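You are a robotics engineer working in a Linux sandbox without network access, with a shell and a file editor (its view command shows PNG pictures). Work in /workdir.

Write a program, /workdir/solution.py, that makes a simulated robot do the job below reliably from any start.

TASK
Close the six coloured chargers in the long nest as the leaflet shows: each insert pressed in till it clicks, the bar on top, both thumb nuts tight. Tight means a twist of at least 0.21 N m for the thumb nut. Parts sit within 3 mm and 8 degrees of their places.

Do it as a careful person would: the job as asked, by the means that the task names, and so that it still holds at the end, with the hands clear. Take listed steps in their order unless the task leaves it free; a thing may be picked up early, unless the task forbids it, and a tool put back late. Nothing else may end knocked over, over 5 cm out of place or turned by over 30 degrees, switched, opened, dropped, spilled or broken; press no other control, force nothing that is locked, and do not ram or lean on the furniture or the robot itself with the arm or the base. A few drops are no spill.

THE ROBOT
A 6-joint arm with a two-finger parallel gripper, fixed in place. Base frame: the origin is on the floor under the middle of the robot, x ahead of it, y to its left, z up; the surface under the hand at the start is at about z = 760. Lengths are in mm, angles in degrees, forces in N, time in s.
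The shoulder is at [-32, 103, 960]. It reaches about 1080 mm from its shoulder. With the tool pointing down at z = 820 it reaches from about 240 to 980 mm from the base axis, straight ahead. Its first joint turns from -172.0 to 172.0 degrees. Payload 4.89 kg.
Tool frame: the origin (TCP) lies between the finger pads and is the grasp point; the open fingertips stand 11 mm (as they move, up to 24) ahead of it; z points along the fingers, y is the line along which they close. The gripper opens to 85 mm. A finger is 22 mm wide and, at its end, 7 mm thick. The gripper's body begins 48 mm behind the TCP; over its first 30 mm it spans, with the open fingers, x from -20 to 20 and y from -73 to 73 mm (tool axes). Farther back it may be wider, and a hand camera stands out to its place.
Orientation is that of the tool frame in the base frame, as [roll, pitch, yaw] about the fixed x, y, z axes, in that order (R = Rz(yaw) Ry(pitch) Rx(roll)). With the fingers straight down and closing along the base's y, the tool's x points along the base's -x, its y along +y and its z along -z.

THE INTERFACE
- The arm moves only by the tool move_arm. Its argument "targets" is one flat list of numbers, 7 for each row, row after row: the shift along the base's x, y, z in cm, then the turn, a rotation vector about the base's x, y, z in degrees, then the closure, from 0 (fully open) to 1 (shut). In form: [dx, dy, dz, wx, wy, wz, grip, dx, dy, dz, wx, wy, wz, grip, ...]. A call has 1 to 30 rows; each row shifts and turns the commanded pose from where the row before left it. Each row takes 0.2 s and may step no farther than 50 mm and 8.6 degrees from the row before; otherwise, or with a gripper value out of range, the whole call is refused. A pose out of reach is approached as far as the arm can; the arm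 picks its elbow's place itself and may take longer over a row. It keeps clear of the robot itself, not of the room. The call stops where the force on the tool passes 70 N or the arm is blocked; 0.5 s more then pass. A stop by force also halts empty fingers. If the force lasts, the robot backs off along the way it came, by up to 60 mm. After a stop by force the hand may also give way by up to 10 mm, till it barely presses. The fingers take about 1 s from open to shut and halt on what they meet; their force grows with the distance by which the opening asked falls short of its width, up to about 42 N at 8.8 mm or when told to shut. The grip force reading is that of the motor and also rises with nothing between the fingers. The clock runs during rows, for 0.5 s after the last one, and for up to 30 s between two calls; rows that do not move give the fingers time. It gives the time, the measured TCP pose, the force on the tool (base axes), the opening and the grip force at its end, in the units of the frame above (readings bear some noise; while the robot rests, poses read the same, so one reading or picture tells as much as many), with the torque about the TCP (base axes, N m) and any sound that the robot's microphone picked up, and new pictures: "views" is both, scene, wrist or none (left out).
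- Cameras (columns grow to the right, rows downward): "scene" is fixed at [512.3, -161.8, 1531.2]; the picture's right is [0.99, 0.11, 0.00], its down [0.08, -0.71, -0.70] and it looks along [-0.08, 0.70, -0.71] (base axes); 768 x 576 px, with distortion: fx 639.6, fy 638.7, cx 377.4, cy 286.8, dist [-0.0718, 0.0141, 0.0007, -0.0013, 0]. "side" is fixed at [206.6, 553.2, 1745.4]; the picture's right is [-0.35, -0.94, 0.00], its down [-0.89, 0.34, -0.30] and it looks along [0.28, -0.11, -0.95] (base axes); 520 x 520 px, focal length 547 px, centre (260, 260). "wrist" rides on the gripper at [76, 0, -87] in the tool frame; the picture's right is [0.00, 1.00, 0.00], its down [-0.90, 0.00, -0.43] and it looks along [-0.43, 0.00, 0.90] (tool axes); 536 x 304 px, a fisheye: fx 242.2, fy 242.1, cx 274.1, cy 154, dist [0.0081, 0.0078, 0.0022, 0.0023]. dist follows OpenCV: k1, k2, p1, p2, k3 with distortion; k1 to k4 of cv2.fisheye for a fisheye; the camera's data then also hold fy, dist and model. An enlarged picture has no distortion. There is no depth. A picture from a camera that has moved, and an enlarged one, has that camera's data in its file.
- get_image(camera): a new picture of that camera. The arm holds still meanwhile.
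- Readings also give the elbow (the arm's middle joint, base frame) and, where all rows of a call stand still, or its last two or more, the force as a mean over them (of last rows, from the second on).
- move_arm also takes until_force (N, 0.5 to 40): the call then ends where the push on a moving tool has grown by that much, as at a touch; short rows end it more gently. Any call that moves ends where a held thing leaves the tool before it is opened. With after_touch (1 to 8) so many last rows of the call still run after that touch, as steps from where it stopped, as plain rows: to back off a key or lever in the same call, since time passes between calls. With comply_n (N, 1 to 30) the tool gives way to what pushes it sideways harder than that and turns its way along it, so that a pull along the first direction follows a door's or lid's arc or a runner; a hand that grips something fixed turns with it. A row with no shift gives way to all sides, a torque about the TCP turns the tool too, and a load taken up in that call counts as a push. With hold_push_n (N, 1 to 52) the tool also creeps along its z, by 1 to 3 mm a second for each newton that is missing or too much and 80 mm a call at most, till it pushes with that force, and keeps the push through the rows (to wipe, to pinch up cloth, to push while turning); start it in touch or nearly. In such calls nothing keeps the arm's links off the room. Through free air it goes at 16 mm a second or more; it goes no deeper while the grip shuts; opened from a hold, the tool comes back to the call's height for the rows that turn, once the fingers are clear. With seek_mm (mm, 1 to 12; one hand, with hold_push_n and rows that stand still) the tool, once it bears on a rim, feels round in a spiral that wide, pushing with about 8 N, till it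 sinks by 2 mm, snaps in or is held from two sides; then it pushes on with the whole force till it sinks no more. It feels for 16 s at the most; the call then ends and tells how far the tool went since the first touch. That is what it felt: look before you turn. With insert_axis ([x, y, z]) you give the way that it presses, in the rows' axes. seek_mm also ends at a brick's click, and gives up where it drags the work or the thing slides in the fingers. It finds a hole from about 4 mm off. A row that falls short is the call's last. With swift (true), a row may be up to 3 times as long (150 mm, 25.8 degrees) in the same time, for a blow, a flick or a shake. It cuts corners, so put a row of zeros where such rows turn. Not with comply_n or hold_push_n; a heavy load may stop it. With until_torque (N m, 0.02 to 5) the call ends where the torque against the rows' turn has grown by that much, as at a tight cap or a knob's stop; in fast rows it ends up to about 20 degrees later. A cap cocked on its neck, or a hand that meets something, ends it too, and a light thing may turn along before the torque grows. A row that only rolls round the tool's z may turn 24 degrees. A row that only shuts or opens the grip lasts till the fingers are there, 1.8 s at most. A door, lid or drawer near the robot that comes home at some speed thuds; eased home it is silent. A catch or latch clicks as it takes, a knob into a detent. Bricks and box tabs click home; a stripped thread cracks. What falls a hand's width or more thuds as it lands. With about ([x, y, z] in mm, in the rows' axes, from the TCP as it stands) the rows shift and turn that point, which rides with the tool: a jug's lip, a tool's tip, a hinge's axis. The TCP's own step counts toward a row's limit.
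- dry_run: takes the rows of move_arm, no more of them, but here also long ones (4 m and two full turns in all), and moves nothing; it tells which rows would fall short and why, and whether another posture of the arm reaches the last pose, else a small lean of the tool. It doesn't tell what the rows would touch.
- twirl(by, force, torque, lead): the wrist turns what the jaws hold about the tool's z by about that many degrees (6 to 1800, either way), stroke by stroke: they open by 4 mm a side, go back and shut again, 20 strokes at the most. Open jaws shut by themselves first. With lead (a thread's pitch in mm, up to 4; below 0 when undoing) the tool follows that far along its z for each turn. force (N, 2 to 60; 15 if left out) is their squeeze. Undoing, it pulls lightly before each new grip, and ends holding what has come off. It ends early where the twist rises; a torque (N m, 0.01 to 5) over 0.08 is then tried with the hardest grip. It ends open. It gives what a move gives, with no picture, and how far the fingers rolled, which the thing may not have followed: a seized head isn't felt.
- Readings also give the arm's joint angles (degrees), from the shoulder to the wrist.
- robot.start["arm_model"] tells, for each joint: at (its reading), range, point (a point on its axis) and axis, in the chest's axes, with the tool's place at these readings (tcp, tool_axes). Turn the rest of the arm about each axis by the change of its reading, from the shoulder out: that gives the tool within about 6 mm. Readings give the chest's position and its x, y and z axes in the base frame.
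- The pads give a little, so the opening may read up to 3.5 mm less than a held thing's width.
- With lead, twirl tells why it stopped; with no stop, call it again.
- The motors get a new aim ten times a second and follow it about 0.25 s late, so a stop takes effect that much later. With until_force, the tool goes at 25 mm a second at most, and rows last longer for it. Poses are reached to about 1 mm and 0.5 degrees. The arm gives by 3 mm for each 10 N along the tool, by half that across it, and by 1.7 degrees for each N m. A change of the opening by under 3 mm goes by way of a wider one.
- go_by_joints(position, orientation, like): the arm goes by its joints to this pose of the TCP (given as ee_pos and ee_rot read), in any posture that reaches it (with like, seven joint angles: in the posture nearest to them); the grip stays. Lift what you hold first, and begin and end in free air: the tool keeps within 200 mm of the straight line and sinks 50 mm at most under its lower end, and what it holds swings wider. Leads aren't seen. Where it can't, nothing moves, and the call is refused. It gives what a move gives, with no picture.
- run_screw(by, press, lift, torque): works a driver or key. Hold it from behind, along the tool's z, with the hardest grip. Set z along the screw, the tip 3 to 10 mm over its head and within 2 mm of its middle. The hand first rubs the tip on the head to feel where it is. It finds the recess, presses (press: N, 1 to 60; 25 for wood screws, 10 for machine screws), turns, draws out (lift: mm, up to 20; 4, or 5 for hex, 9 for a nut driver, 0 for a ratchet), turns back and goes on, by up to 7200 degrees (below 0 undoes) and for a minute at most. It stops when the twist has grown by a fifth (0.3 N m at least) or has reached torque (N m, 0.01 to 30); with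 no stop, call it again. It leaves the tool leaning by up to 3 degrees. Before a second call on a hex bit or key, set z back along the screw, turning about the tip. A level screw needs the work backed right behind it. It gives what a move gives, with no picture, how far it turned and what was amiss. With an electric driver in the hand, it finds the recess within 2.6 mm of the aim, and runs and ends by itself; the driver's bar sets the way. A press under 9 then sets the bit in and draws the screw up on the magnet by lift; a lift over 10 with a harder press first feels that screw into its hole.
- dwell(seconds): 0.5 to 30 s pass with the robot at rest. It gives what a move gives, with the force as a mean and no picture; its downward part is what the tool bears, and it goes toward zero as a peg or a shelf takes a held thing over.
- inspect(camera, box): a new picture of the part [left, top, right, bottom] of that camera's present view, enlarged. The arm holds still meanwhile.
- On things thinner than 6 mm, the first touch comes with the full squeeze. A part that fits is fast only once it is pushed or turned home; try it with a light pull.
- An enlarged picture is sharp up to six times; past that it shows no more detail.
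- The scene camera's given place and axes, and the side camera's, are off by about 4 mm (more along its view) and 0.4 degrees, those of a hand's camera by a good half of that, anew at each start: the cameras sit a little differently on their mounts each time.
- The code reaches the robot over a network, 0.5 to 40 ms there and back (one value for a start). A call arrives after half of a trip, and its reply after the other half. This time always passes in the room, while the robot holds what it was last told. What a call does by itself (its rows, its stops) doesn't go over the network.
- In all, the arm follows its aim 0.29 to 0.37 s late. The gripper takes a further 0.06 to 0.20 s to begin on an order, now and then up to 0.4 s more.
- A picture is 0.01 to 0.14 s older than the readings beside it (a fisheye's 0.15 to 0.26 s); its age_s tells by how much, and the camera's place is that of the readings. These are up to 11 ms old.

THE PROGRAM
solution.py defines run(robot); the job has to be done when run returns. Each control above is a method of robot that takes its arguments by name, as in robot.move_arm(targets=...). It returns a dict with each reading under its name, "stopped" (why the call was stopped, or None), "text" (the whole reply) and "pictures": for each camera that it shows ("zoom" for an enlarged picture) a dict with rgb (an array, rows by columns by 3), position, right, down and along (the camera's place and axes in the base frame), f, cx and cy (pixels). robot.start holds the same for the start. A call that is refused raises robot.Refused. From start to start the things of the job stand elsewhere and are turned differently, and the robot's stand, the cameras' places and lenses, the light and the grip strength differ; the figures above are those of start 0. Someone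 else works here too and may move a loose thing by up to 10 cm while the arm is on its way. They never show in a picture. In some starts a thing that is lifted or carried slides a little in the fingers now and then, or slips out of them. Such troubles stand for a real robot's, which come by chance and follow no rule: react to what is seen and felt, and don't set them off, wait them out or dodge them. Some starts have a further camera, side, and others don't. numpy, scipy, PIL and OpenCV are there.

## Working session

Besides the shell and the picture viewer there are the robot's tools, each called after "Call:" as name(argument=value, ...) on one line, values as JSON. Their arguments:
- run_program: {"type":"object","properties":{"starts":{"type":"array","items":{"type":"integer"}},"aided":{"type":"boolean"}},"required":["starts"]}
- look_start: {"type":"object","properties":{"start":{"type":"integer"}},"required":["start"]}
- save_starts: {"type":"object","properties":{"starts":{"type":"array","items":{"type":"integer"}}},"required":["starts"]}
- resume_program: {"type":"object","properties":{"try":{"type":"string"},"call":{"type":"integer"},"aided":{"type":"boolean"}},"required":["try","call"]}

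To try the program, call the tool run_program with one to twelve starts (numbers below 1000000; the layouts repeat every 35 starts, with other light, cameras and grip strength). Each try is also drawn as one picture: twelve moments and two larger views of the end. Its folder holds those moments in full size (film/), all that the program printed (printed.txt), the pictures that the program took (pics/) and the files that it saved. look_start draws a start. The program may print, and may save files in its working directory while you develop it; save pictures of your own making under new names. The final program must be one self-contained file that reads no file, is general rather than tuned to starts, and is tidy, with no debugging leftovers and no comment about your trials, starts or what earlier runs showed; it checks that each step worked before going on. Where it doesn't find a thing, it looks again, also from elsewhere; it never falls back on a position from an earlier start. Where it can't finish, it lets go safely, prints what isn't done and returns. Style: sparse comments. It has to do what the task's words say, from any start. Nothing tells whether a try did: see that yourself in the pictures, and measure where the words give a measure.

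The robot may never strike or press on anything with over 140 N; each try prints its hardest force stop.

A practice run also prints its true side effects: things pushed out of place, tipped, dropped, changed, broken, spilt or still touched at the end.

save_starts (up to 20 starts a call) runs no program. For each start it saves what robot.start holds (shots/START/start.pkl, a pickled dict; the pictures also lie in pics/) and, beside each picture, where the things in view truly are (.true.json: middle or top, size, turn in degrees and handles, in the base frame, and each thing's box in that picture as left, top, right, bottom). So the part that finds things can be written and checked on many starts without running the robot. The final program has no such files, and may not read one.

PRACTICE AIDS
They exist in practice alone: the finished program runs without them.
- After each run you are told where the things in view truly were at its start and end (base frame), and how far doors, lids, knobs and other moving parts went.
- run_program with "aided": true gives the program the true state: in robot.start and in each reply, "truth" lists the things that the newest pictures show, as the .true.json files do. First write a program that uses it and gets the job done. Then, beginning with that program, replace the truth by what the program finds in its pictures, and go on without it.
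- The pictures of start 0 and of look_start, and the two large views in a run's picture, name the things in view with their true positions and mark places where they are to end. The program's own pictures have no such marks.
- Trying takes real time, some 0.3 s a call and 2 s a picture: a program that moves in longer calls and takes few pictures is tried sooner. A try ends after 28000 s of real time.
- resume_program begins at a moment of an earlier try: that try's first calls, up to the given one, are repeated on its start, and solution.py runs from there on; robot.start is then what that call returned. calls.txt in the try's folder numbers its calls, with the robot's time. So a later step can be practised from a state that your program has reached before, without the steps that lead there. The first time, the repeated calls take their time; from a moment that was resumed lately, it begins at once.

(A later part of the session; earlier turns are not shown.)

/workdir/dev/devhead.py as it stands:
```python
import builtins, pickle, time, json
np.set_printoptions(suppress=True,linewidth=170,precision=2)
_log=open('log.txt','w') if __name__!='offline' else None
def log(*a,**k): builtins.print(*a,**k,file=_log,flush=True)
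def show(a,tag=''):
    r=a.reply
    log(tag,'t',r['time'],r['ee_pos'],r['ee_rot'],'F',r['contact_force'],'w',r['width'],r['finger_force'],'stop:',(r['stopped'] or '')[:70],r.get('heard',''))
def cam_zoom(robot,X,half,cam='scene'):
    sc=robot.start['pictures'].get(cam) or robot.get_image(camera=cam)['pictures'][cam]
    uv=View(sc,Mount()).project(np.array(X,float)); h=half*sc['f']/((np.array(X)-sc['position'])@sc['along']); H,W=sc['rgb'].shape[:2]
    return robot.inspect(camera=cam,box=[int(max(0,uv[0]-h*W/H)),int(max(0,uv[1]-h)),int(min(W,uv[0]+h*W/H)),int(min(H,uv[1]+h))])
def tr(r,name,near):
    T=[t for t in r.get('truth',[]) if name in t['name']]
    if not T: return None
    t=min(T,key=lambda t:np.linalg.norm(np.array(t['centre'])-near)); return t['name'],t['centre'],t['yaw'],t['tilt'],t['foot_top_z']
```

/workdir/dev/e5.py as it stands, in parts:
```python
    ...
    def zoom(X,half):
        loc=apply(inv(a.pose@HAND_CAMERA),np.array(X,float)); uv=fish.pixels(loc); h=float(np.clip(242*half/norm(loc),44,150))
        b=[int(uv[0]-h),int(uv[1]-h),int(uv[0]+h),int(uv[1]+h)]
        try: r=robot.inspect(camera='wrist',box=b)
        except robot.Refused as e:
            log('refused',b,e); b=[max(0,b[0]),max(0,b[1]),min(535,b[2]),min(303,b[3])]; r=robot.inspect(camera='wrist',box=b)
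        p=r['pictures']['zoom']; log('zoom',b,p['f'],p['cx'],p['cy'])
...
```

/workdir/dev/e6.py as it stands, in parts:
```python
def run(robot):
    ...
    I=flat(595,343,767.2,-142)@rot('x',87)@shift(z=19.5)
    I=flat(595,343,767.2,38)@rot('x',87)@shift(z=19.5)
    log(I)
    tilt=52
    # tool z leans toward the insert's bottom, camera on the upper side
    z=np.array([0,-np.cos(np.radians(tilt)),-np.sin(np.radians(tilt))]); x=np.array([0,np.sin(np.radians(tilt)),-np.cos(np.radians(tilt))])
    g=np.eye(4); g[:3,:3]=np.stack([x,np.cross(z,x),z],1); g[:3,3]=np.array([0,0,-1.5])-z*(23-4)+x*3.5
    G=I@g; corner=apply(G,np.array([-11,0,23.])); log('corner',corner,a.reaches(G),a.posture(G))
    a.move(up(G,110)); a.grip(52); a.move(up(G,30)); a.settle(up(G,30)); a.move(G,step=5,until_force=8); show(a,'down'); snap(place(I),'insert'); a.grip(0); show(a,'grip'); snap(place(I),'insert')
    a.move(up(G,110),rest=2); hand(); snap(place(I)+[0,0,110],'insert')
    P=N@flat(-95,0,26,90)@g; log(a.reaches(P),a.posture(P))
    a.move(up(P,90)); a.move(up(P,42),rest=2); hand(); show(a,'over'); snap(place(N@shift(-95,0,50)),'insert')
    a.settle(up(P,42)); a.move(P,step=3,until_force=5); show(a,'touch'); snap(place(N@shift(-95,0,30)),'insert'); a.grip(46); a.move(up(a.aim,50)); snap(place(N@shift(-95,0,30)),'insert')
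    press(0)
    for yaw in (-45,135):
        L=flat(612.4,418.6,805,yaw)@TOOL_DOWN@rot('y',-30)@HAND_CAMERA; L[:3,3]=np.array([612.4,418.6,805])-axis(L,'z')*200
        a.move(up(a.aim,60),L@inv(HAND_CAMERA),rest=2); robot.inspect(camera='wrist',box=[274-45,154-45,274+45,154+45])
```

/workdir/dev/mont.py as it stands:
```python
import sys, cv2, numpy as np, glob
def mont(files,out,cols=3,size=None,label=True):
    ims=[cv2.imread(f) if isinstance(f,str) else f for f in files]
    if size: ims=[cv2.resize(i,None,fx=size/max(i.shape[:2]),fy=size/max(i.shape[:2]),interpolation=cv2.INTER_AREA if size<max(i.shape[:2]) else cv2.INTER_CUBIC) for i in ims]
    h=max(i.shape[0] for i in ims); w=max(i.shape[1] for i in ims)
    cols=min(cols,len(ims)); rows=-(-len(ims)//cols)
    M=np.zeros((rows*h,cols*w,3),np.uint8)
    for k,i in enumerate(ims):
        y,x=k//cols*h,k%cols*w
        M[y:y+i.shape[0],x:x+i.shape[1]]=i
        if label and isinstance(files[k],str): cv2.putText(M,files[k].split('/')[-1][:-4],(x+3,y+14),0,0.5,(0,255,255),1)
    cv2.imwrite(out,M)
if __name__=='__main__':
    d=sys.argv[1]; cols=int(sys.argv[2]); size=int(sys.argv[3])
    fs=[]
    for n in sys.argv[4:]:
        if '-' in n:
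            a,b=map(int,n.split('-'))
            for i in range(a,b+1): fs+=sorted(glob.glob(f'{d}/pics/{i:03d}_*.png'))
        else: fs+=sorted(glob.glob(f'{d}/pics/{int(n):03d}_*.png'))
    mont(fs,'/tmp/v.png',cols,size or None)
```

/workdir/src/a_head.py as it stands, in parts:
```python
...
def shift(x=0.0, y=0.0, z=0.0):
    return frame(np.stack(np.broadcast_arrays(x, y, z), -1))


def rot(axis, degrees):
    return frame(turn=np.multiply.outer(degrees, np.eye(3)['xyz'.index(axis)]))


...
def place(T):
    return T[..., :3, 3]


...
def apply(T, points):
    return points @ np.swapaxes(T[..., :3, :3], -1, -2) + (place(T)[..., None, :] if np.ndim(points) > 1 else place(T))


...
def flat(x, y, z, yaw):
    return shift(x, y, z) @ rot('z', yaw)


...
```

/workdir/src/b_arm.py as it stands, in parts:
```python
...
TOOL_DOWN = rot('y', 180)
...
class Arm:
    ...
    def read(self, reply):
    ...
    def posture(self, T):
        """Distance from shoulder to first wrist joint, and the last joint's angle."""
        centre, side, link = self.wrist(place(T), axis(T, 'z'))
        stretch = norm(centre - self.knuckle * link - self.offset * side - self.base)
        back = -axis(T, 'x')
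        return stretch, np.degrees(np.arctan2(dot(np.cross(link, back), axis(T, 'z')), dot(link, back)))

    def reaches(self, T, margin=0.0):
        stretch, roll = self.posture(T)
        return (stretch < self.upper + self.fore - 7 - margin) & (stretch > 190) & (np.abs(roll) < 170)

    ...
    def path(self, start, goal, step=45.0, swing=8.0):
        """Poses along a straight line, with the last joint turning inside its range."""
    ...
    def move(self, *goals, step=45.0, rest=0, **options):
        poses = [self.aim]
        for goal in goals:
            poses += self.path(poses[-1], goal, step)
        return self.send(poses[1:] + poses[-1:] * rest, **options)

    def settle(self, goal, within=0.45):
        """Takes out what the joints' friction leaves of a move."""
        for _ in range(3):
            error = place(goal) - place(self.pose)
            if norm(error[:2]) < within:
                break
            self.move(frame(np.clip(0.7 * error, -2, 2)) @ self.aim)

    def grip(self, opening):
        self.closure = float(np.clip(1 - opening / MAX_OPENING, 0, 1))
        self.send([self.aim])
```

View /tmp/v.png

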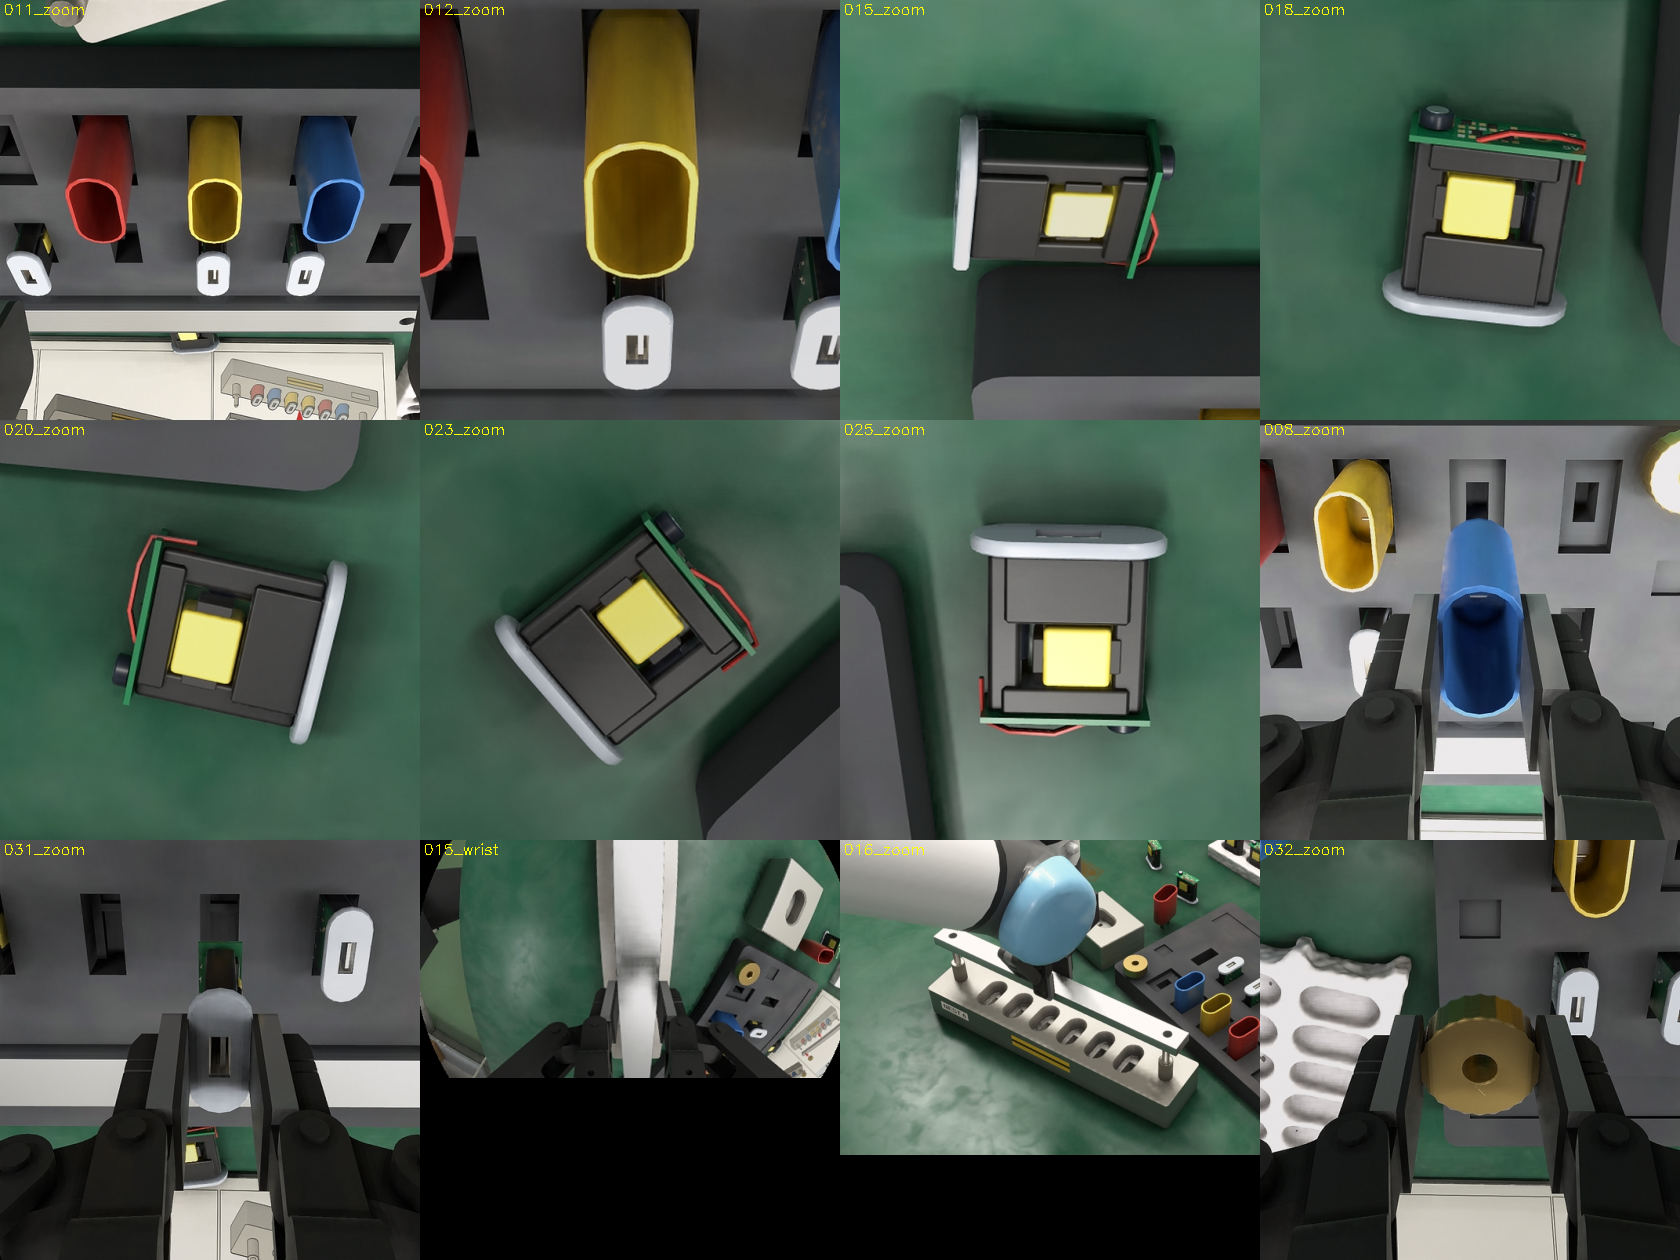

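```bash
cd /workdir; cat > dev/e8.py <<'E'
def run(robot):
    a=Arm(robot)
    N=flat(338.0,482.45,802,-25.62); up=lambda T,h:shift(z=h)@T
    def snap(X,name,half=50):
        r=cam_zoom(robot,X,half); log('   ',tr(r,name,np.array(X)))
    def hand(): robot.inspect(camera='wrist',box=[274-60,180-60,274+60,180+60])
    a.closure=.6
    def press(c):
        P=flat(*c,802+26+24,64.38)@TOOL_DOWN
        a.move(up(a.aim,40),up(P,25)); a.grip(0); a.move(up(P,-5),step=3,until_force=15); show(a,'press'); a.move(up(P,50)); snap(place(P)-[0,0,30],'insert')
    I=flat(595,343,767.6,38)@rot('x',87)@shift(z=19.5)
    tilt=np.radians(45)
    z=np.array([0,-np.cos(tilt),-np.sin(tilt)]); x=np.array([0,np.sin(tilt),-np.cos(tilt)])
    x=-x if (I[:3,:3]@x)[2]<0 else x
    g=np.eye(4); g[:3,:3]=np.stack([x,np.cross(z,x),z],1); g[:3,3]=np.array([0,0,-1.5])-z*(23-4.7)+x*6.3
    G=I@g; corner=apply(G,np.array([-11,0,23.])); log('corner',corner,a.reaches(G),a.posture(G))
    a.move(up(a.aim,40),up(G,110)); a.grip(48); a.move(up(G,25)); a.settle(up(G,25)); a.move(up(a.aim,-25),step=5,until_force=6); show(a,'down'); log(place(G)); snap(place(I),'insert'); hand(); a.grip(0); show(a,'grip'); snap(place(I),'insert'); hand()
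    a.move(up(G,110),rest=2); hand(); snap(place(I)+[0,0,110],'insert')
    c=(252.6,523.6)
    P=flat(*c,828,64.38)@g; log(a.reaches(P),a.posture(P))
    a.move(up(P,90)); a.move(up(P,45),rest=2); hand(); show(a,'over'); snap(np.r_[c,850],'insert')
    a.settle(up(P,45)); a.move(up(a.aim,-45),step=3,until_force=4); show(a,'touch'); log(place(P)); snap(np.r_[c,835],'insert'); hand()
    if a.pose[2,3]-P[2,3]<20:
        a.grip(46); a.move(up(a.aim,50)); snap(np.r_[c,830],'insert')
        press(c)
    # flipped insert in the casing that is not flipped
    G=flat(561.6,562.9,809+24-6,45)@TOOL_DOWN
    a.move(up(G,100)); a.grip(30); a.move(G); a.settle(G); a.grip(0); a.move(up(G,80))
    c=place(N@shift(-19,0,0))[:2]
    for u,v in ((0,0),(0,1.5),(0,-1.5),(1.5,0),(-1.5,0),(1.5,1.5),(-1.5,-1.5),(1.5,-1.5),(-1.5,1.5)):
        P=flat(*c,802+26+18,64.38+180)@shift(u,v)@TOOL_DOWN
        a.move(up(P,45)); a.settle(up(P,45),.3); s=a.move(up(a.aim,-45),step=3,until_force=4); show(a,'try')
        if a.pose[2,3]<860: a.grip(24); press(c); break
E
cat src/a_head.py src/b_arm.py src/c_view.py dev/devhead.py dev/e8.py > solution.py; python3 -c "import ast;ast.parse(open('solution.py').read())"
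```

```text
(no output)
```

Call:
resume_program(try="008_start0", call=42, aided=true)

```text
start 0: the program ran to its end; ended at 153 s after 68 calls; force stops 0; side effects: none; picture: runs/010_start0/film.png
truly, at the start (base frame, mm): closing nest middle [338.0, 483.0, 806.0], turned -26.0 degrees; blue casing middle [703.0, 316.0, 788.0], turned 126.0 degrees; red casing middle [439.0, 712.0, 788.0], turned -119.0 degrees; yellow casing middle [515.0, 516.0, 793.0], turned 45.0 degrees; yellow casing middle [612.0, 419.0, 793.0], turned 45.0 degrees; blue casing middle [482.0, 549.0, 793.0], turned 45.0 degrees; red casing middle [547.0, 484.0, 793.0], turned 45.0 degrees; clamp bar middle [624.0, 593.0, 792.0], turned -45.0 degrees; power insert middle [669.0, 649.0, 767.0], turned 144.0 degrees; power insert middle [529.0, 595.0, 789.0], turned 45.0 degrees; power insert middle [561.0, 563.0, 789.0], turned 45.0 degrees; power insert middle [595.0, 343.0, 767.0], turned 38.0 degrees; power insert middle [626.0, 498.0, 789.0], turned 45.0 degrees; power insert middle [659.0, 465.0, 789.0], turned 45.0 degrees; thumb nut middle [414.0, 590.0, 796.0], turned 100.0 degrees; thumb nut middle [665.0, 413.0, 793.0], turned -45.0 degrees
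truly, at the end (base frame, mm): closing nest middle [338.0, 483.0, 806.0], turned -26.0 degrees; blue casing middle [703.0, 316.0, 788.0], turned 126.0 degrees; red casing middle [439.0, 712.0, 788.0], turned -119.0 degrees; yellow casing middle [320.0, 491.0, 796.0], turned 65.0 degrees; yellow casing middle [612.0, 419.0, 793.0], turned 45.0 degrees; blue casing middle [253.0, 525.0, 796.0], turned 65.0 degrees; red casing middle [288.0, 508.0, 796.0], turned -116.0 degrees; clamp bar middle [624.0, 593.0, 792.0], turned -45.0 degrees; power insert middle [669.0, 649.0, 767.0], turned 144.0 degrees; power insert middle [529.0, 595.0, 789.0], turned 45.0 degrees; power insert middle [320.0, 491.0, 808.0], turned -116.0 degrees; power insert middle [595.0, 275.0, 767.0], turned 47.0 degrees; power insert middle [626.0, 498.0, 789.0], turned 45.0 degrees; power insert middle [659.0, 465.0, 789.0], turned 45.0 degrees; thumb nut middle [414.0, 590.0, 796.0], turned 100.0 degrees; thumb nut middle [665.0, 413.0, 793.0], turned -45.0 degrees
```

```bash
cd /workdir; cut -c1-220 runs/010_start0/log.txt; python3 dev/mont.py runs/010_start0 4 420 43-70
```

```text
corner [606.28 328.56 761.9 ] True (np.float64(577.9505158912981), np.float64(49.20970195605944))
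down t 83.4 [610.5, 323.2, 799.0] [-180.0, -42.0, 128.0] F [-0.9, 0.0, -0.1] w 48.6 0.0 stop: stopped in row 5: the force on the tool changed by as much as was aske 
[610.72 322.88 786.36]
    ('power insert', [595.0, 275.0, 767.0], 47.0, 87, [758.0, 777.0])
grip t 85.3 [610.5, 322.2, 799.5] [-179.9, -42.0, 128.0] F [-0.1, 0.2, -0.6] w 0.0 30.4 stop:  
    ('power insert', [595.0, 275.0, 767.0], 47.0, 87, [758.0, 777.0])
    ('power insert', [595.0, 275.0, 767.0], 47.0, 87, [758.0, 777.0])
True (np.float64(496.3670616940251), np.float64(104.95204340063053))
over t 92.2 [237.2, 532.6, 880.4] [-179.8, 44.9, 154.6] F [0.1, -0.2, -0.7] w 0.0 30.1 stop:  
    ('power insert', [529.0, 595.0, 789.0], 45.0, 0, [769.0, 809.0])
touch t 98.1 [237.3, 530.6, 849.5] [-179.8, 44.9, 154.7] F [-0.2, -0.5, 0.8] w 0.0 30.9 stop: stopped in row 12: the force on the tool changed by as much as was ask 
[236.92 531.12 834.99]
    ('power insert', [529.0, 595.0, 789.0], 45.0, 0, [769.0, 809.0])
    ('power insert', [529.0, 595.0, 789.0], 45.0, 0, [769.0, 809.0])
press t 108.8 [252.5, 524.6, 847.0] [-179.6, 0.1, -115.6] F [0.5, 0.0, 0.7] w 0.0 33.6 stop:  
    ('power insert', [529.0, 595.0, 789.0], 45.0, 0, [769.0, 809.0])
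try t 127.9 [321.6, 491.5, 879.3] [-179.8, -0.1, 64.4] F [-0.9, 0.2, -1.4] w 16.2 42.0 stop: stopped in row 6: the force on the tool changed by as much as was aske 
try t 133.4 [321.4, 489.1, 879.6] [180.0, 0.3, 64.4] F [0.2, 0.4, -0.3] w 16.2 41.8 stop: stopped in row 7: the force on the tool changed by as much as was aske 
try t 141.0 [319.8, 490.9, 849.2] [179.8, -0.4, 64.4] F [0.7, -0.3, 0.6] w 16.2 42.2 stop: stopped in row 15: the force on the tool changed by as much as was ask 
press t 151.7 [319.6, 492.2, 852.0] [-179.9, 0.3, -115.6] F [-0.1, -1.4, 11.6] w 0.0 32.0 stop:  snap
    ('power insert', [320.0, 491.0, 808.0], -116.0, 0, [788.0, 828.0])
```

View /tmp/v.png

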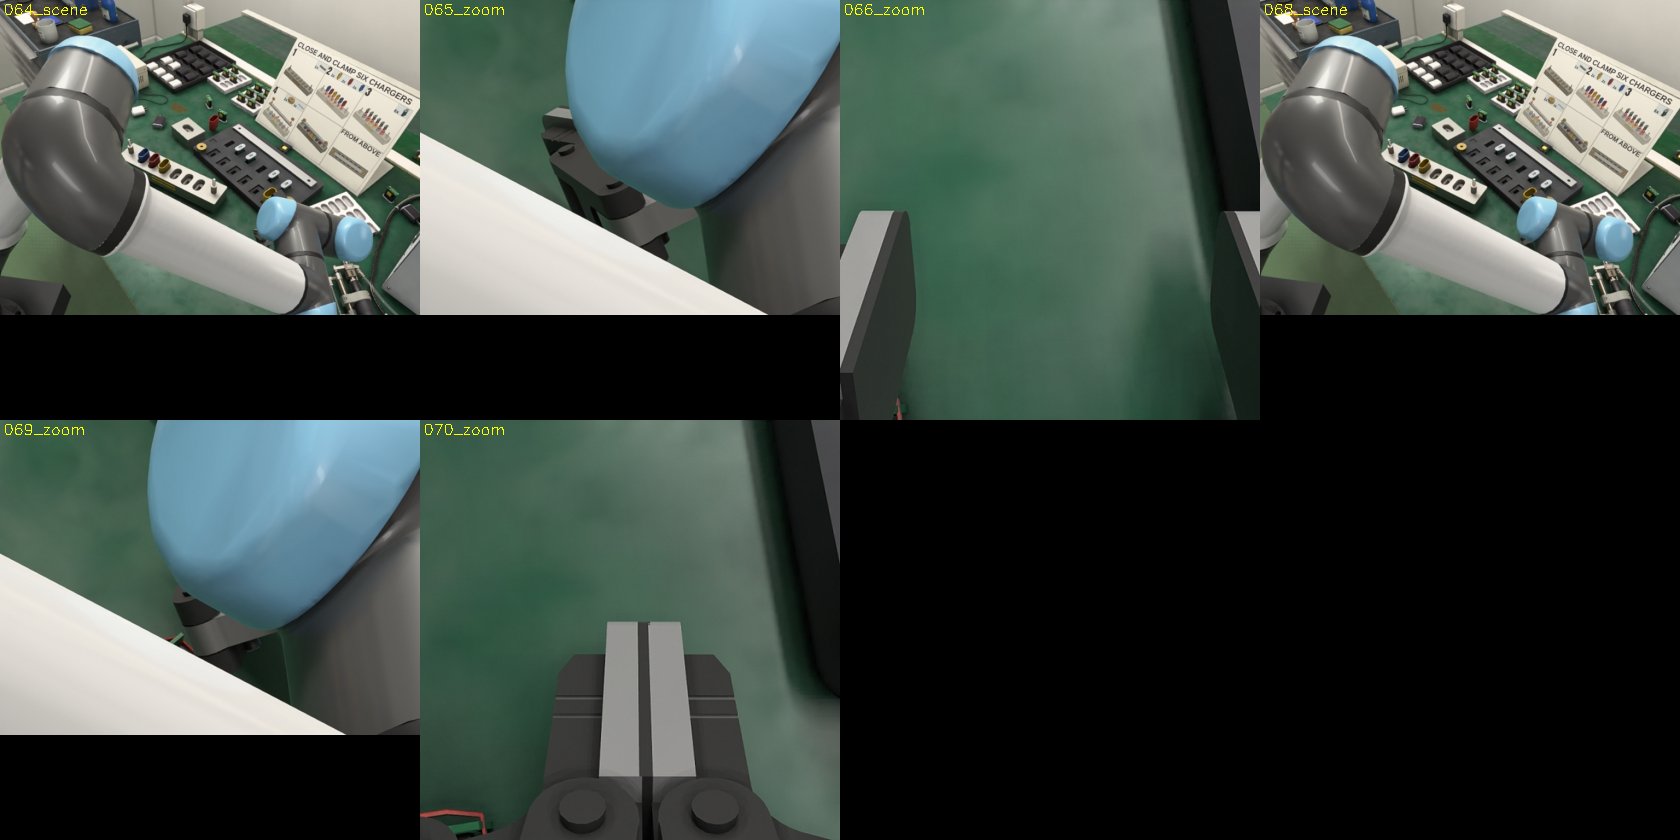

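```bash
cd /workdir; python3 - <<'E'
s=open('dev/e8.py').read()
s=s.replace("    I=flat(595,343,767.6,38)@rot('x',87)@shift(z=19.5)\n","""    a.move(up(a.aim,40),flat(595,343,930,128)@TOOL_DOWN,rest=2); t=tr(robot.get_image(camera='wrist'),'insert',np.array([595,320,767])); log(t)
    I=flat(*t[1][:2],767.6,t[2])@rot('x',87)@shift(z=19.5)
""")
s=s[:s.index("    # flipped insert")]
s=s.replace("a.move(up(a.aim,40),up(G,110))","a.move(up(G,110))")
open('dev/e9.py','w').write(s)
E
cat src/a_head.py src/b_arm.py src/c_view.py dev/devhead.py dev/e9.py > solution.py; python3 -c "import ast;ast.parse(open('solution.py').read())"
```

```text
(no output)
```

Call:
resume_program(try="008_start0", call=42, aided=true)

```text
start 0: the program ran to its end; ended at 113 s after 40 calls; force stops 0; side effects: none; picture: runs/011_start0/film.png
truly, at the start (base frame, mm): closing nest middle [338.0, 483.0, 806.0], turned -26.0 degrees; blue casing middle [703.0, 316.0, 788.0], turned 126.0 degrees; red casing middle [439.0, 712.0, 788.0], turned -119.0 degrees; yellow casing middle [515.0, 516.0, 793.0], turned 45.0 degrees; yellow casing middle [612.0, 419.0, 793.0], turned 45.0 degrees; blue casing middle [482.0, 549.0, 793.0], turned 45.0 degrees; red casing middle [547.0, 484.0, 793.0], turned 45.0 degrees; clamp bar middle [624.0, 593.0, 792.0], turned -45.0 degrees; power insert middle [669.0, 649.0, 767.0], turned 144.0 degrees; power insert middle [529.0, 595.0, 789.0], turned 45.0 degrees; power insert middle [561.0, 563.0, 789.0], turned 45.0 degrees; power insert middle [595.0, 343.0, 767.0], turned 38.0 degrees; power insert middle [626.0, 498.0, 789.0], turned 45.0 degrees; power insert middle [659.0, 465.0, 789.0], turned 45.0 degrees; thumb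 nut middle [414.0, 590.0, 796.0], turned 100.0 degrees; thumb nut middle [665.0, 413.0, 793.0], turned -45.0 degrees
truly, at the end (base frame, mm): closing nest middle [338.0, 483.0, 806.0], turned -26.0 degrees; blue casing middle [703.0, 316.0, 788.0], turned 126.0 degrees; red casing middle [439.0, 712.0, 788.0], turned -119.0 degrees; yellow casing middle [320.0, 489.0, 796.0], turned 65.0 degrees; yellow casing middle [612.0, 419.0, 793.0], turned 45.0 degrees; blue casing middle [254.0, 525.0, 796.0], turned 64.0 degrees; red casing middle [288.0, 508.0, 796.0], turned -116.0 degrees; clamp bar middle [624.0, 593.0, 792.0], turned -45.0 degrees; power insert middle [669.0, 649.0, 767.0], turned 144.0 degrees; power insert middle [529.0, 595.0, 789.0], turned 45.0 degrees; power insert middle [561.0, 563.0, 789.0], turned 45.0 degrees; power insert middle [595.0, 275.0, 767.0], turned 47.0 degrees; power insert middle [626.0, 498.0, 789.0], turned 45.0 degrees; power insert middle [659.0, 465.0, 789.0], turned 45.0 degrees; thumb nut middle [414.0, 591.0, 796.0], turned 100.0 degrees; thumb nut middle [665.0, 413.0, 793.0], turned -45.0 degrees
```

```bash
cd /workdir; cut -c1-220 runs/011_start0/log.txt; python3 - <<'E'
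import glob,sys
sys.path.insert(0,'dev')
from mont import mont
fs=sorted(glob.glob('runs/011_start0/pics/*zoom.png'))
mont(fs,'/tmp/v.png',4,420)
E
```

```text
('power insert', [595.0, 343.0, 767.0], 38.0, 87, [758.0, 777.0])
corner [606.28 328.56 761.9 ] True (np.float64(577.9505158912981), np.float64(49.20970195605944))
down t 87.9 [610.3, 323.5, 799.6] [179.8, -42.2, 128.2] F [0.8, -0.3, 0.2] w 48.7 0.1 stop: stopped in row 5: the force on the tool changed by as much as was aske 
[610.72 322.88 786.36]
    ('power insert', [595.0, 275.0, 767.0], 47.0, 87, [758.0, 777.0])
grip t 89.8 [610.0, 323.9, 799.7] [-179.9, -42.2, 128.1] F [0.0, 0.6, 0.9] w 0.0 30.2 stop:  
    ('power insert', [595.0, 275.0, 767.0], 47.0, 87, [758.0, 777.0])
    ('power insert', [595.0, 275.0, 767.0], 47.0, 87, [758.0, 777.0])
True (np.float64(496.3670616940251), np.float64(104.95204340063053))
over t 96.6 [239.0, 531.0, 879.8] [-179.8, 45.1, 154.5] F [0.6, -0.7, -0.1] w 0.0 29.8 stop:  
    ('power insert', [529.0, 595.0, 789.0], 45.0, 0, [769.0, 809.0])
touch t 100.8 [236.1, 531.7, 849.7] [-179.9, 45.1, 154.5] F [-0.4, 0.6, -0.1] w 0.0 31.9 stop: stopped in row 13: the force on the tool changed by as much as was ask 
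[236.92 531.12 834.99]
    ('power insert', [529.0, 595.0, 789.0], 45.0, 0, [769.0, 809.0])
    ('power insert', [529.0, 595.0, 789.0], 45.0, 0, [769.0, 809.0])
press t 111.6 [252.7, 524.8, 847.1] [-179.8, 0.0, -115.7] F [-0.5, -0.5, 0.1] w 0.1 33.0 stop:  
    ('power insert', [529.0, 595.0, 789.0], 45.0, 0, [769.0, 809.0])
```

View /tmp/v.png

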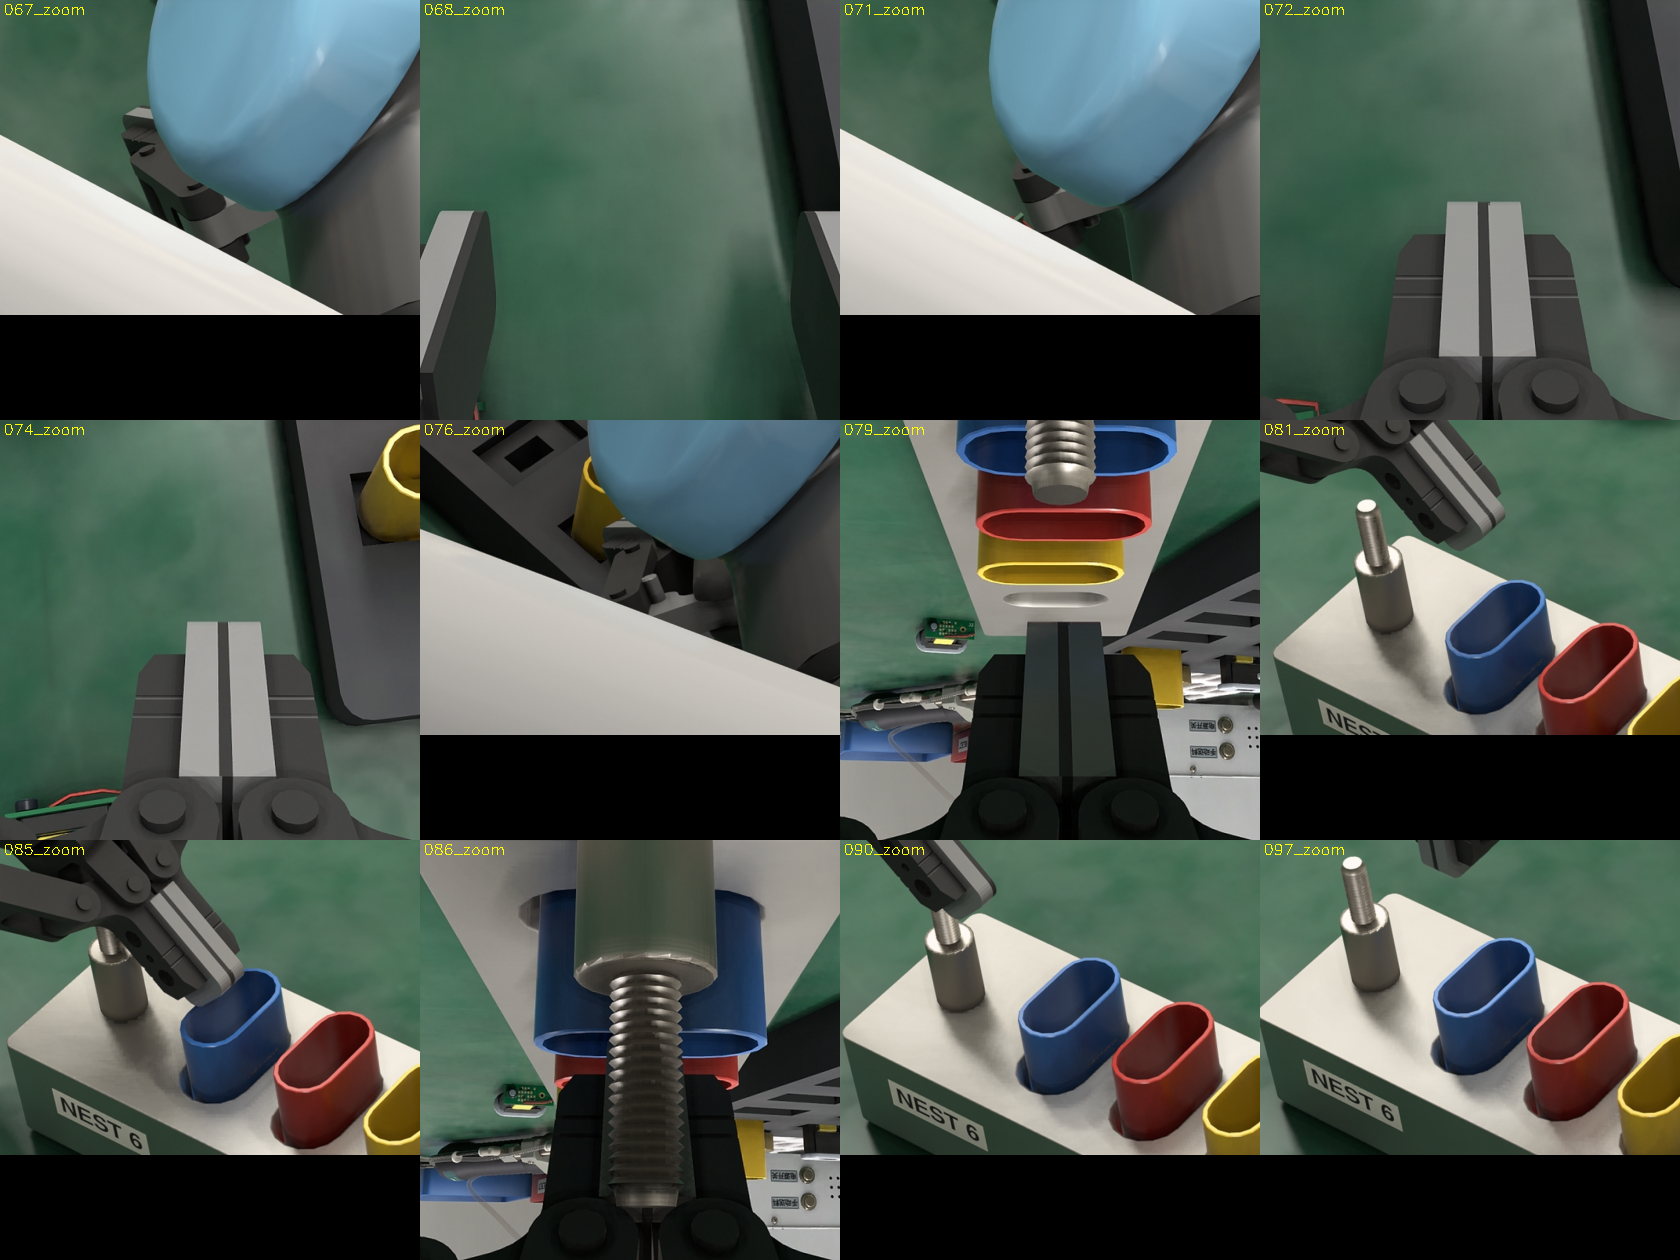

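```bash
cd /workdir; cat > dev/e9.py <<'E'
def run(robot):
    a=Arm(robot)
    N=flat(338.0,482.45,802,-25.62); up=lambda T,h:shift(z=h)@T
    def snap(X,name,half=50):
        r=cam_zoom(robot,X,half); log('   ',tr(r,name,np.array(X)))
    def hand(): r=robot.inspect(camera='wrist',box=[274-60,180-60,274+60,180+60]); log('  hand',tr(r,'insert',place(a.pose)),r['ee_pos'],r['ee_rot'])
    a.closure=.6
    def press(c):
        P=flat(*c,802+26+24,64.38)@TOOL_DOWN
        a.move(up(a.aim,40),up(P,25)); a.grip(0); a.move(up(P,-5),step=3,until_force=15); show(a,'press'); a.move(up(P,50)); snap(place(P)-[0,0,30],'insert')
    a.move(up(a.aim,40))
    for _ in range(3):
        a.move(flat(595,343,930,128)@TOOL_DOWN,rest=2); a.grip(48); t=tr(robot.get_image(camera='wrist'),'insert',np.array([595,320,767])); log(t)
        I=flat(*t[1][:2],767.6,t[2])@rot('x',87)@shift(z=19.5)
        tilt=np.radians(45)
        z=np.array([0,-np.cos(tilt),-np.sin(tilt)]); x=np.array([0,np.sin(tilt),-np.cos(tilt)])
        g=np.eye(4); g[:3,:3]=np.stack([x,np.cross(z,x),z],1); g[:3,3]=np.array([0,0,-1.5])-z*(23-5.5)+x*5.5
        G=I@g; corner=apply(G,np.array([-11,0,23.])); log('corner',corner,a.reaches(G),a.posture(G))
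        a.move(up(G,25)); a.settle(up(G,25)); a.move(up(a.aim,-27),step=4,until_force=5); show(a,'down'); log(place(G))
        if a.pose[2,3]>G[2,3]+5: continue
        a.move(up(a.aim,.8)); hand(); a.grip(0); show(a,'grip'); hand()
        if a.opening>20: break
    a.move(up(G,110),rest=2); hand(); show(a,'lifted')
    c=(252.9,524.5)
    P=flat(*c,828,64.38)@g; log(a.reaches(P),a.posture(P))
    a.move(up(P,90)); a.move(up(P,45),rest=2); hand(); show(a,'over'); snap(np.r_[c,850],'insert')
    for u,v in ((0,0),(0,1.5),(0,-1.5),(1.5,0),(-1.5,0),(1.5,1.5),(-1.5,-1.5),(1.5,-1.5),(-1.5,1.5)):
        P=flat(*c,828,64.38)@shift(u,v)@g
        a.move(up(P,45)); a.settle(up(P,45)); a.move(up(a.aim,-45),step=3,until_force=3); show(a,'touch'); log(place(P)); snap(np.r_[c,835],'insert')
        if a.pose[2,3]-P[2,3]<20:
            hand(); a.grip(46); a.move(up(a.aim,50)); snap(np.r_[c,830],'insert')
            press(c); break
E
cat src/a_head.py src/b_arm.py src/c_view.py dev/devhead.py dev/e9.py > solution.py; python3 -c "import ast;ast.parse(open('solution.py').read())"
```

```text
(no output)
```

Call:
resume_program(try="008_start0", call=42, aided=true)

```text
start 0: the program crashed; ended at 105 s after 18 calls; force stops 0; side effects: none; picture: runs/012_start0/film.png
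truly, at the start (base frame, mm): closing nest middle [338.0, 483.0, 806.0], turned -26.0 degrees; blue casing middle [703.0, 316.0, 788.0], turned 126.0 degrees; red casing middle [439.0, 712.0, 788.0], turned -119.0 degrees; yellow casing middle [515.0, 516.0, 793.0], turned 45.0 degrees; yellow casing middle [612.0, 419.0, 793.0], turned 45.0 degrees; blue casing middle [482.0, 549.0, 793.0], turned 45.0 degrees; red casing middle [547.0, 484.0, 793.0], turned 45.0 degrees; clamp bar middle [624.0, 593.0, 792.0], turned -45.0 degrees; power insert middle [669.0, 649.0, 767.0], turned 144.0 degrees; power insert middle [529.0, 595.0, 789.0], turned 45.0 degrees; power insert middle [561.0, 563.0, 789.0], turned 45.0 degrees; power insert middle [595.0, 343.0, 767.0], turned 38.0 degrees; power insert middle [626.0, 498.0, 789.0], turned 45.0 degrees; power insert middle [659.0, 465.0, 789.0], turned 45.0 degrees; thumb nut middle [414.0, 590.0, 796.0], turned 100.0 degrees; thumb nut middle [665.0, 413.0, 793.0], turned -45.0 degrees
truly, at the end (base frame, mm): closing nest middle [338.0, 483.0, 806.0], turned -26.0 degrees; blue casing middle [703.0, 316.0, 788.0], turned 126.0 degrees; red casing middle [439.0, 712.0, 788.0], turned -119.0 degrees; yellow casing middle [320.0, 489.0, 796.0], turned 65.0 degrees; yellow casing middle [612.0, 419.0, 793.0], turned 45.0 degrees; blue casing middle [253.0, 525.0, 796.0], turned 64.0 degrees; red casing middle [288.0, 508.0, 796.0], turned -116.0 degrees; clamp bar middle [624.0, 593.0, 792.0], turned -45.0 degrees; power insert middle [669.0, 649.0, 767.0], turned 144.0 degrees; power insert middle [529.0, 595.0, 789.0], turned 45.0 degrees; power insert middle [561.0, 563.0, 789.0], turned 45.0 degrees; power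 insert middle [591.0, 275.0, 767.0], turned 50.0 degrees; power insert middle [626.0, 498.0, 789.0], turned 45.0 degrees; power insert middle [659.0, 465.0, 789.0], turned 45.0 degrees; thumb nut middle [414.0, 590.0, 796.0], turned 100.0 degrees; thumb nut middle [665.0, 413.0, 793.0], turned -45.0 degrees
Traceback (most recent call last):
  File "solution.py", line 274, in run
    a.move(up(a.aim,.8)); hand(); a.grip(0); show(a,'grip'); hand()
                          ~~~~^^
  File "solution.py", line 259, in hand
    def hand(): r=robot.inspect(camera='wrist',box=[274-60,180-60,274+60,180+60]); log('  hand',tr(r,'insert',place(a.pose)),r['ee_pos'],r['ee_rot'])
                                                                                                                             ~^^^^^^^^^^
KeyError: 'ee_pos'
```

```bash
cd /workdir; cut -c1-200 runs/012_start0/log.txt; python3 - <<'E'
import glob,sys
sys.path.insert(0,'dev')
from mont import mont
fs=sorted(glob.glob('runs/012_start0/pics/*zoom.png'))
mont(fs,'/tmp/v.png',4,400)
E
```

```text
('power insert', [595.0, 343.0, 767.0], 38.0, 87, [758.0, 777.0])
corner [606.32 328.51 760.77] True (np.float64(577.8786353488665), np.float64(49.205032929852806))
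down t 87.4 [610.8, 322.3, 798.6] [179.7, -42.1, 128.4] F [1.8, -0.3, 0.3] w 48.2 0.3 stop: stopped in row 5: the force on the tool changed by as much as was aske 
[610.76 322.83 785.23]
('power insert', [591.0, 275.0, 767.0], 50.0, 87, [758.0, 777.0])
corner [605.08 263.18 760.77] True (np.float64(599.0908532139546), np.float64(33.53809642232566))
down t 104.4 [610.6, 257.5, 783.3] [-179.6, -41.9, 139.7] F [-0.3, -0.9, 2.0] w 48.2 0.1 stop:  
[610.61 258.55 785.23]
```

View /tmp/v.png

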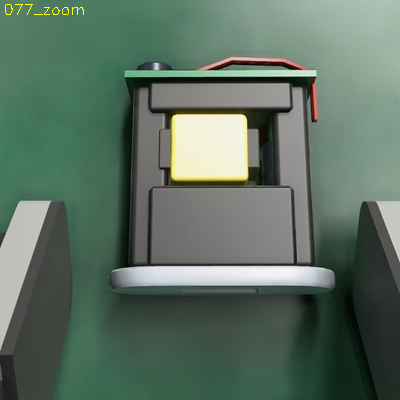

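```bash
cd /workdir; sed -i "s/,r\['ee_pos'\],r\['ee_rot'\])$/,place(a.pose))/" dev/e9.py; grep -n "def hand" dev/e9.py
cat src/a_head.py src/b_arm.py src/c_view.py dev/devhead.py dev/e9.py > solution.py; python3 -c "import ast;ast.parse(open('solution.py').read())"
```

```text
6:    def hand(): r=robot.inspect(camera='wrist',box=[274-60,180-60,274+60,180+60]); log('  hand',tr(r,'insert',place(a.pose)),place(a.pose))
```

Call:
resume_program(try="008_start0", call=42, aided=true)

```text
start 0: the program ran to its end; ended at 132 s after 45 calls; force stops 0; side effects: none; picture: runs/013_start0/film.png
truly, at the start (base frame, mm): closing nest middle [338.0, 483.0, 806.0], turned -26.0 degrees; blue casing middle [703.0, 316.0, 788.0], turned 126.0 degrees; red casing middle [439.0, 712.0, 788.0], turned -119.0 degrees; yellow casing middle [515.0, 516.0, 793.0], turned 45.0 degrees; yellow casing middle [612.0, 419.0, 793.0], turned 45.0 degrees; blue casing middle [482.0, 549.0, 793.0], turned 45.0 degrees; red casing middle [547.0, 484.0, 793.0], turned 45.0 degrees; clamp bar middle [624.0, 593.0, 792.0], turned -45.0 degrees; power insert middle [669.0, 649.0, 767.0], turned 144.0 degrees; power insert middle [529.0, 595.0, 789.0], turned 45.0 degrees; power insert middle [561.0, 563.0, 789.0], turned 45.0 degrees; power insert middle [595.0, 343.0, 767.0], turned 38.0 degrees; power insert middle [626.0, 498.0, 789.0], turned 45.0 degrees; power insert middle [659.0, 465.0, 789.0], turned 45.0 degrees; thumb nut middle [414.0, 590.0, 796.0], turned 100.0 degrees; thumb nut middle [665.0, 413.0, 793.0], turned -45.0 degrees
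truly, at the end (base frame, mm): closing nest middle [338.0, 483.0, 806.0], turned -26.0 degrees; blue casing middle [703.0, 316.0, 788.0], turned 126.0 degrees; red casing middle [439.0, 712.0, 788.0], turned -119.0 degrees; yellow casing middle [320.0, 489.0, 796.0], turned 65.0 degrees; yellow casing middle [612.0, 419.0, 793.0], turned 45.0 degrees; blue casing middle [253.0, 525.0, 796.0], turned 64.0 degrees; red casing middle [288.0, 508.0, 796.0], turned -116.0 degrees; clamp bar middle [624.0, 593.0, 792.0], turned -45.0 degrees; power insert middle [669.0, 649.0, 767.0], turned 144.0 degrees; power insert middle [529.0, 595.0, 789.0], turned 45.0 degrees; power insert middle [561.0, 563.0, 789.0], turned 45.0 degrees; power insert middle [253.0, 525.0, 808.0], turned 65.0 degrees; power insert middle [626.0, 498.0, 789.0], turned 45.0 degrees; power insert middle [659.0, 465.0, 789.0], turned 45.0 degrees; thumb nut middle [414.0, 590.0, 796.0], turned 100.0 degrees; thumb nut middle [665.0, 413.0, 793.0], turned -45.0 degrees
```

```bash
cd /workdir; cut -c1-200 runs/013_start0/log.txt; python3 - <<'E'
import glob,sys
sys.path.insert(0,'dev')
from mont import mont
fs=sorted(glob.glob('runs/013_start0/pics/*zoom.png'))
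mont(fs,'/tmp/v.png',4,400)
E
```

```text
('power insert', [595.0, 343.0, 767.0], 38.0, 87, [758.0, 777.0])
corner [606.32 328.51 760.77] True (np.float64(577.8786353488665), np.float64(49.205032929852806))
down t 88.4 [611.2, 323.1, 799.0] [-180.0, -42.0, 128.1] F [0.7, -1.5, -0.3] w 48.2 0.1 stop: stopped in row 5: the force on the tool changed by as much as was aske 
[610.76 322.83 785.23]
('power insert', [591.0, 275.0, 767.0], 50.0, 87, [758.0, 777.0])
corner [605.08 263.18 760.77] True (np.float64(599.0908532139546), np.float64(33.53809642232566))
down t 105.3 [611.0, 258.6, 783.6] [-179.9, -42.2, 139.8] F [-0.1, 0.0, -0.5] w 48.2 0.1 stop:  
[610.61 258.55 785.23]
  hand ('power insert', [591.0, 275.0, 767.0], 50.0, 87, [758.0, 777.0]) [611.  258.6 783.6]
grip t 107.8 [611.2, 258.4, 784.6] [-180.0, -42.3, 139.9] F [-0.5, 0.7, 0.5] w 37.0 40.6 stop:  
  hand ('power insert', [591.0, 276.0, 768.0], 51.0, 87, [758.0, 777.0]) [611.2 258.4 784.6]
  hand ('power insert', [591.0, 276.0, 881.0], 51.0, 87, [871.0, 890.0]) [611.6 258.6 897.5]
lifted t 109.5 [611.6, 258.6, 897.5] [-180.0, -42.2, 139.9] F [0.5, 0.5, -0.5] w 37.0 40.5 stop:  
True (np.float64(496.77834161741634), np.float64(104.79697971749889))
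  hand ('power insert', [250.0, 525.0, 854.0], 65.0, 1, [834.0, 874.0]) [236.5 531.6 881.8]
over t 114.4 [236.5, 531.6, 881.8] [180.0, 45.1, 154.3] F [0.1, 0.2, 0.5] w 37.0 40.7 stop:  
    ('power insert', [250.0, 525.0, 854.0], 65.0, 1, [834.0, 874.0])
touch t 120.6 [239.7, 531.2, 845.6] [180.0, 45.0, 154.3] F [-0.6, -0.8, -1.1] w 37.0 40.6 stop: stopped in row 14: the force on the tool changed by as much as was ask 
[238.24 531.53 834.99]
    ('power insert', [254.0, 524.0, 818.0], 65.0, 1, [798.0, 838.0])
  hand ('power insert', [254.0, 524.0, 818.0], 65.0, 1, [798.0, 838.0]) [239.7 531.2 845.6]
    ('power insert', [252.0, 525.0, 809.0], 65.0, 0, [790.0, 829.0])
press t 131.0 [253.4, 525.0, 852.0] [180.0, 0.1, -115.5] F [-0.6, -1.2, 9.5] w 0.1 31.9 stop:  snap
    ('power insert', [253.0, 525.0, 808.0], 65.0, 0, [788.0, 828.0])
```

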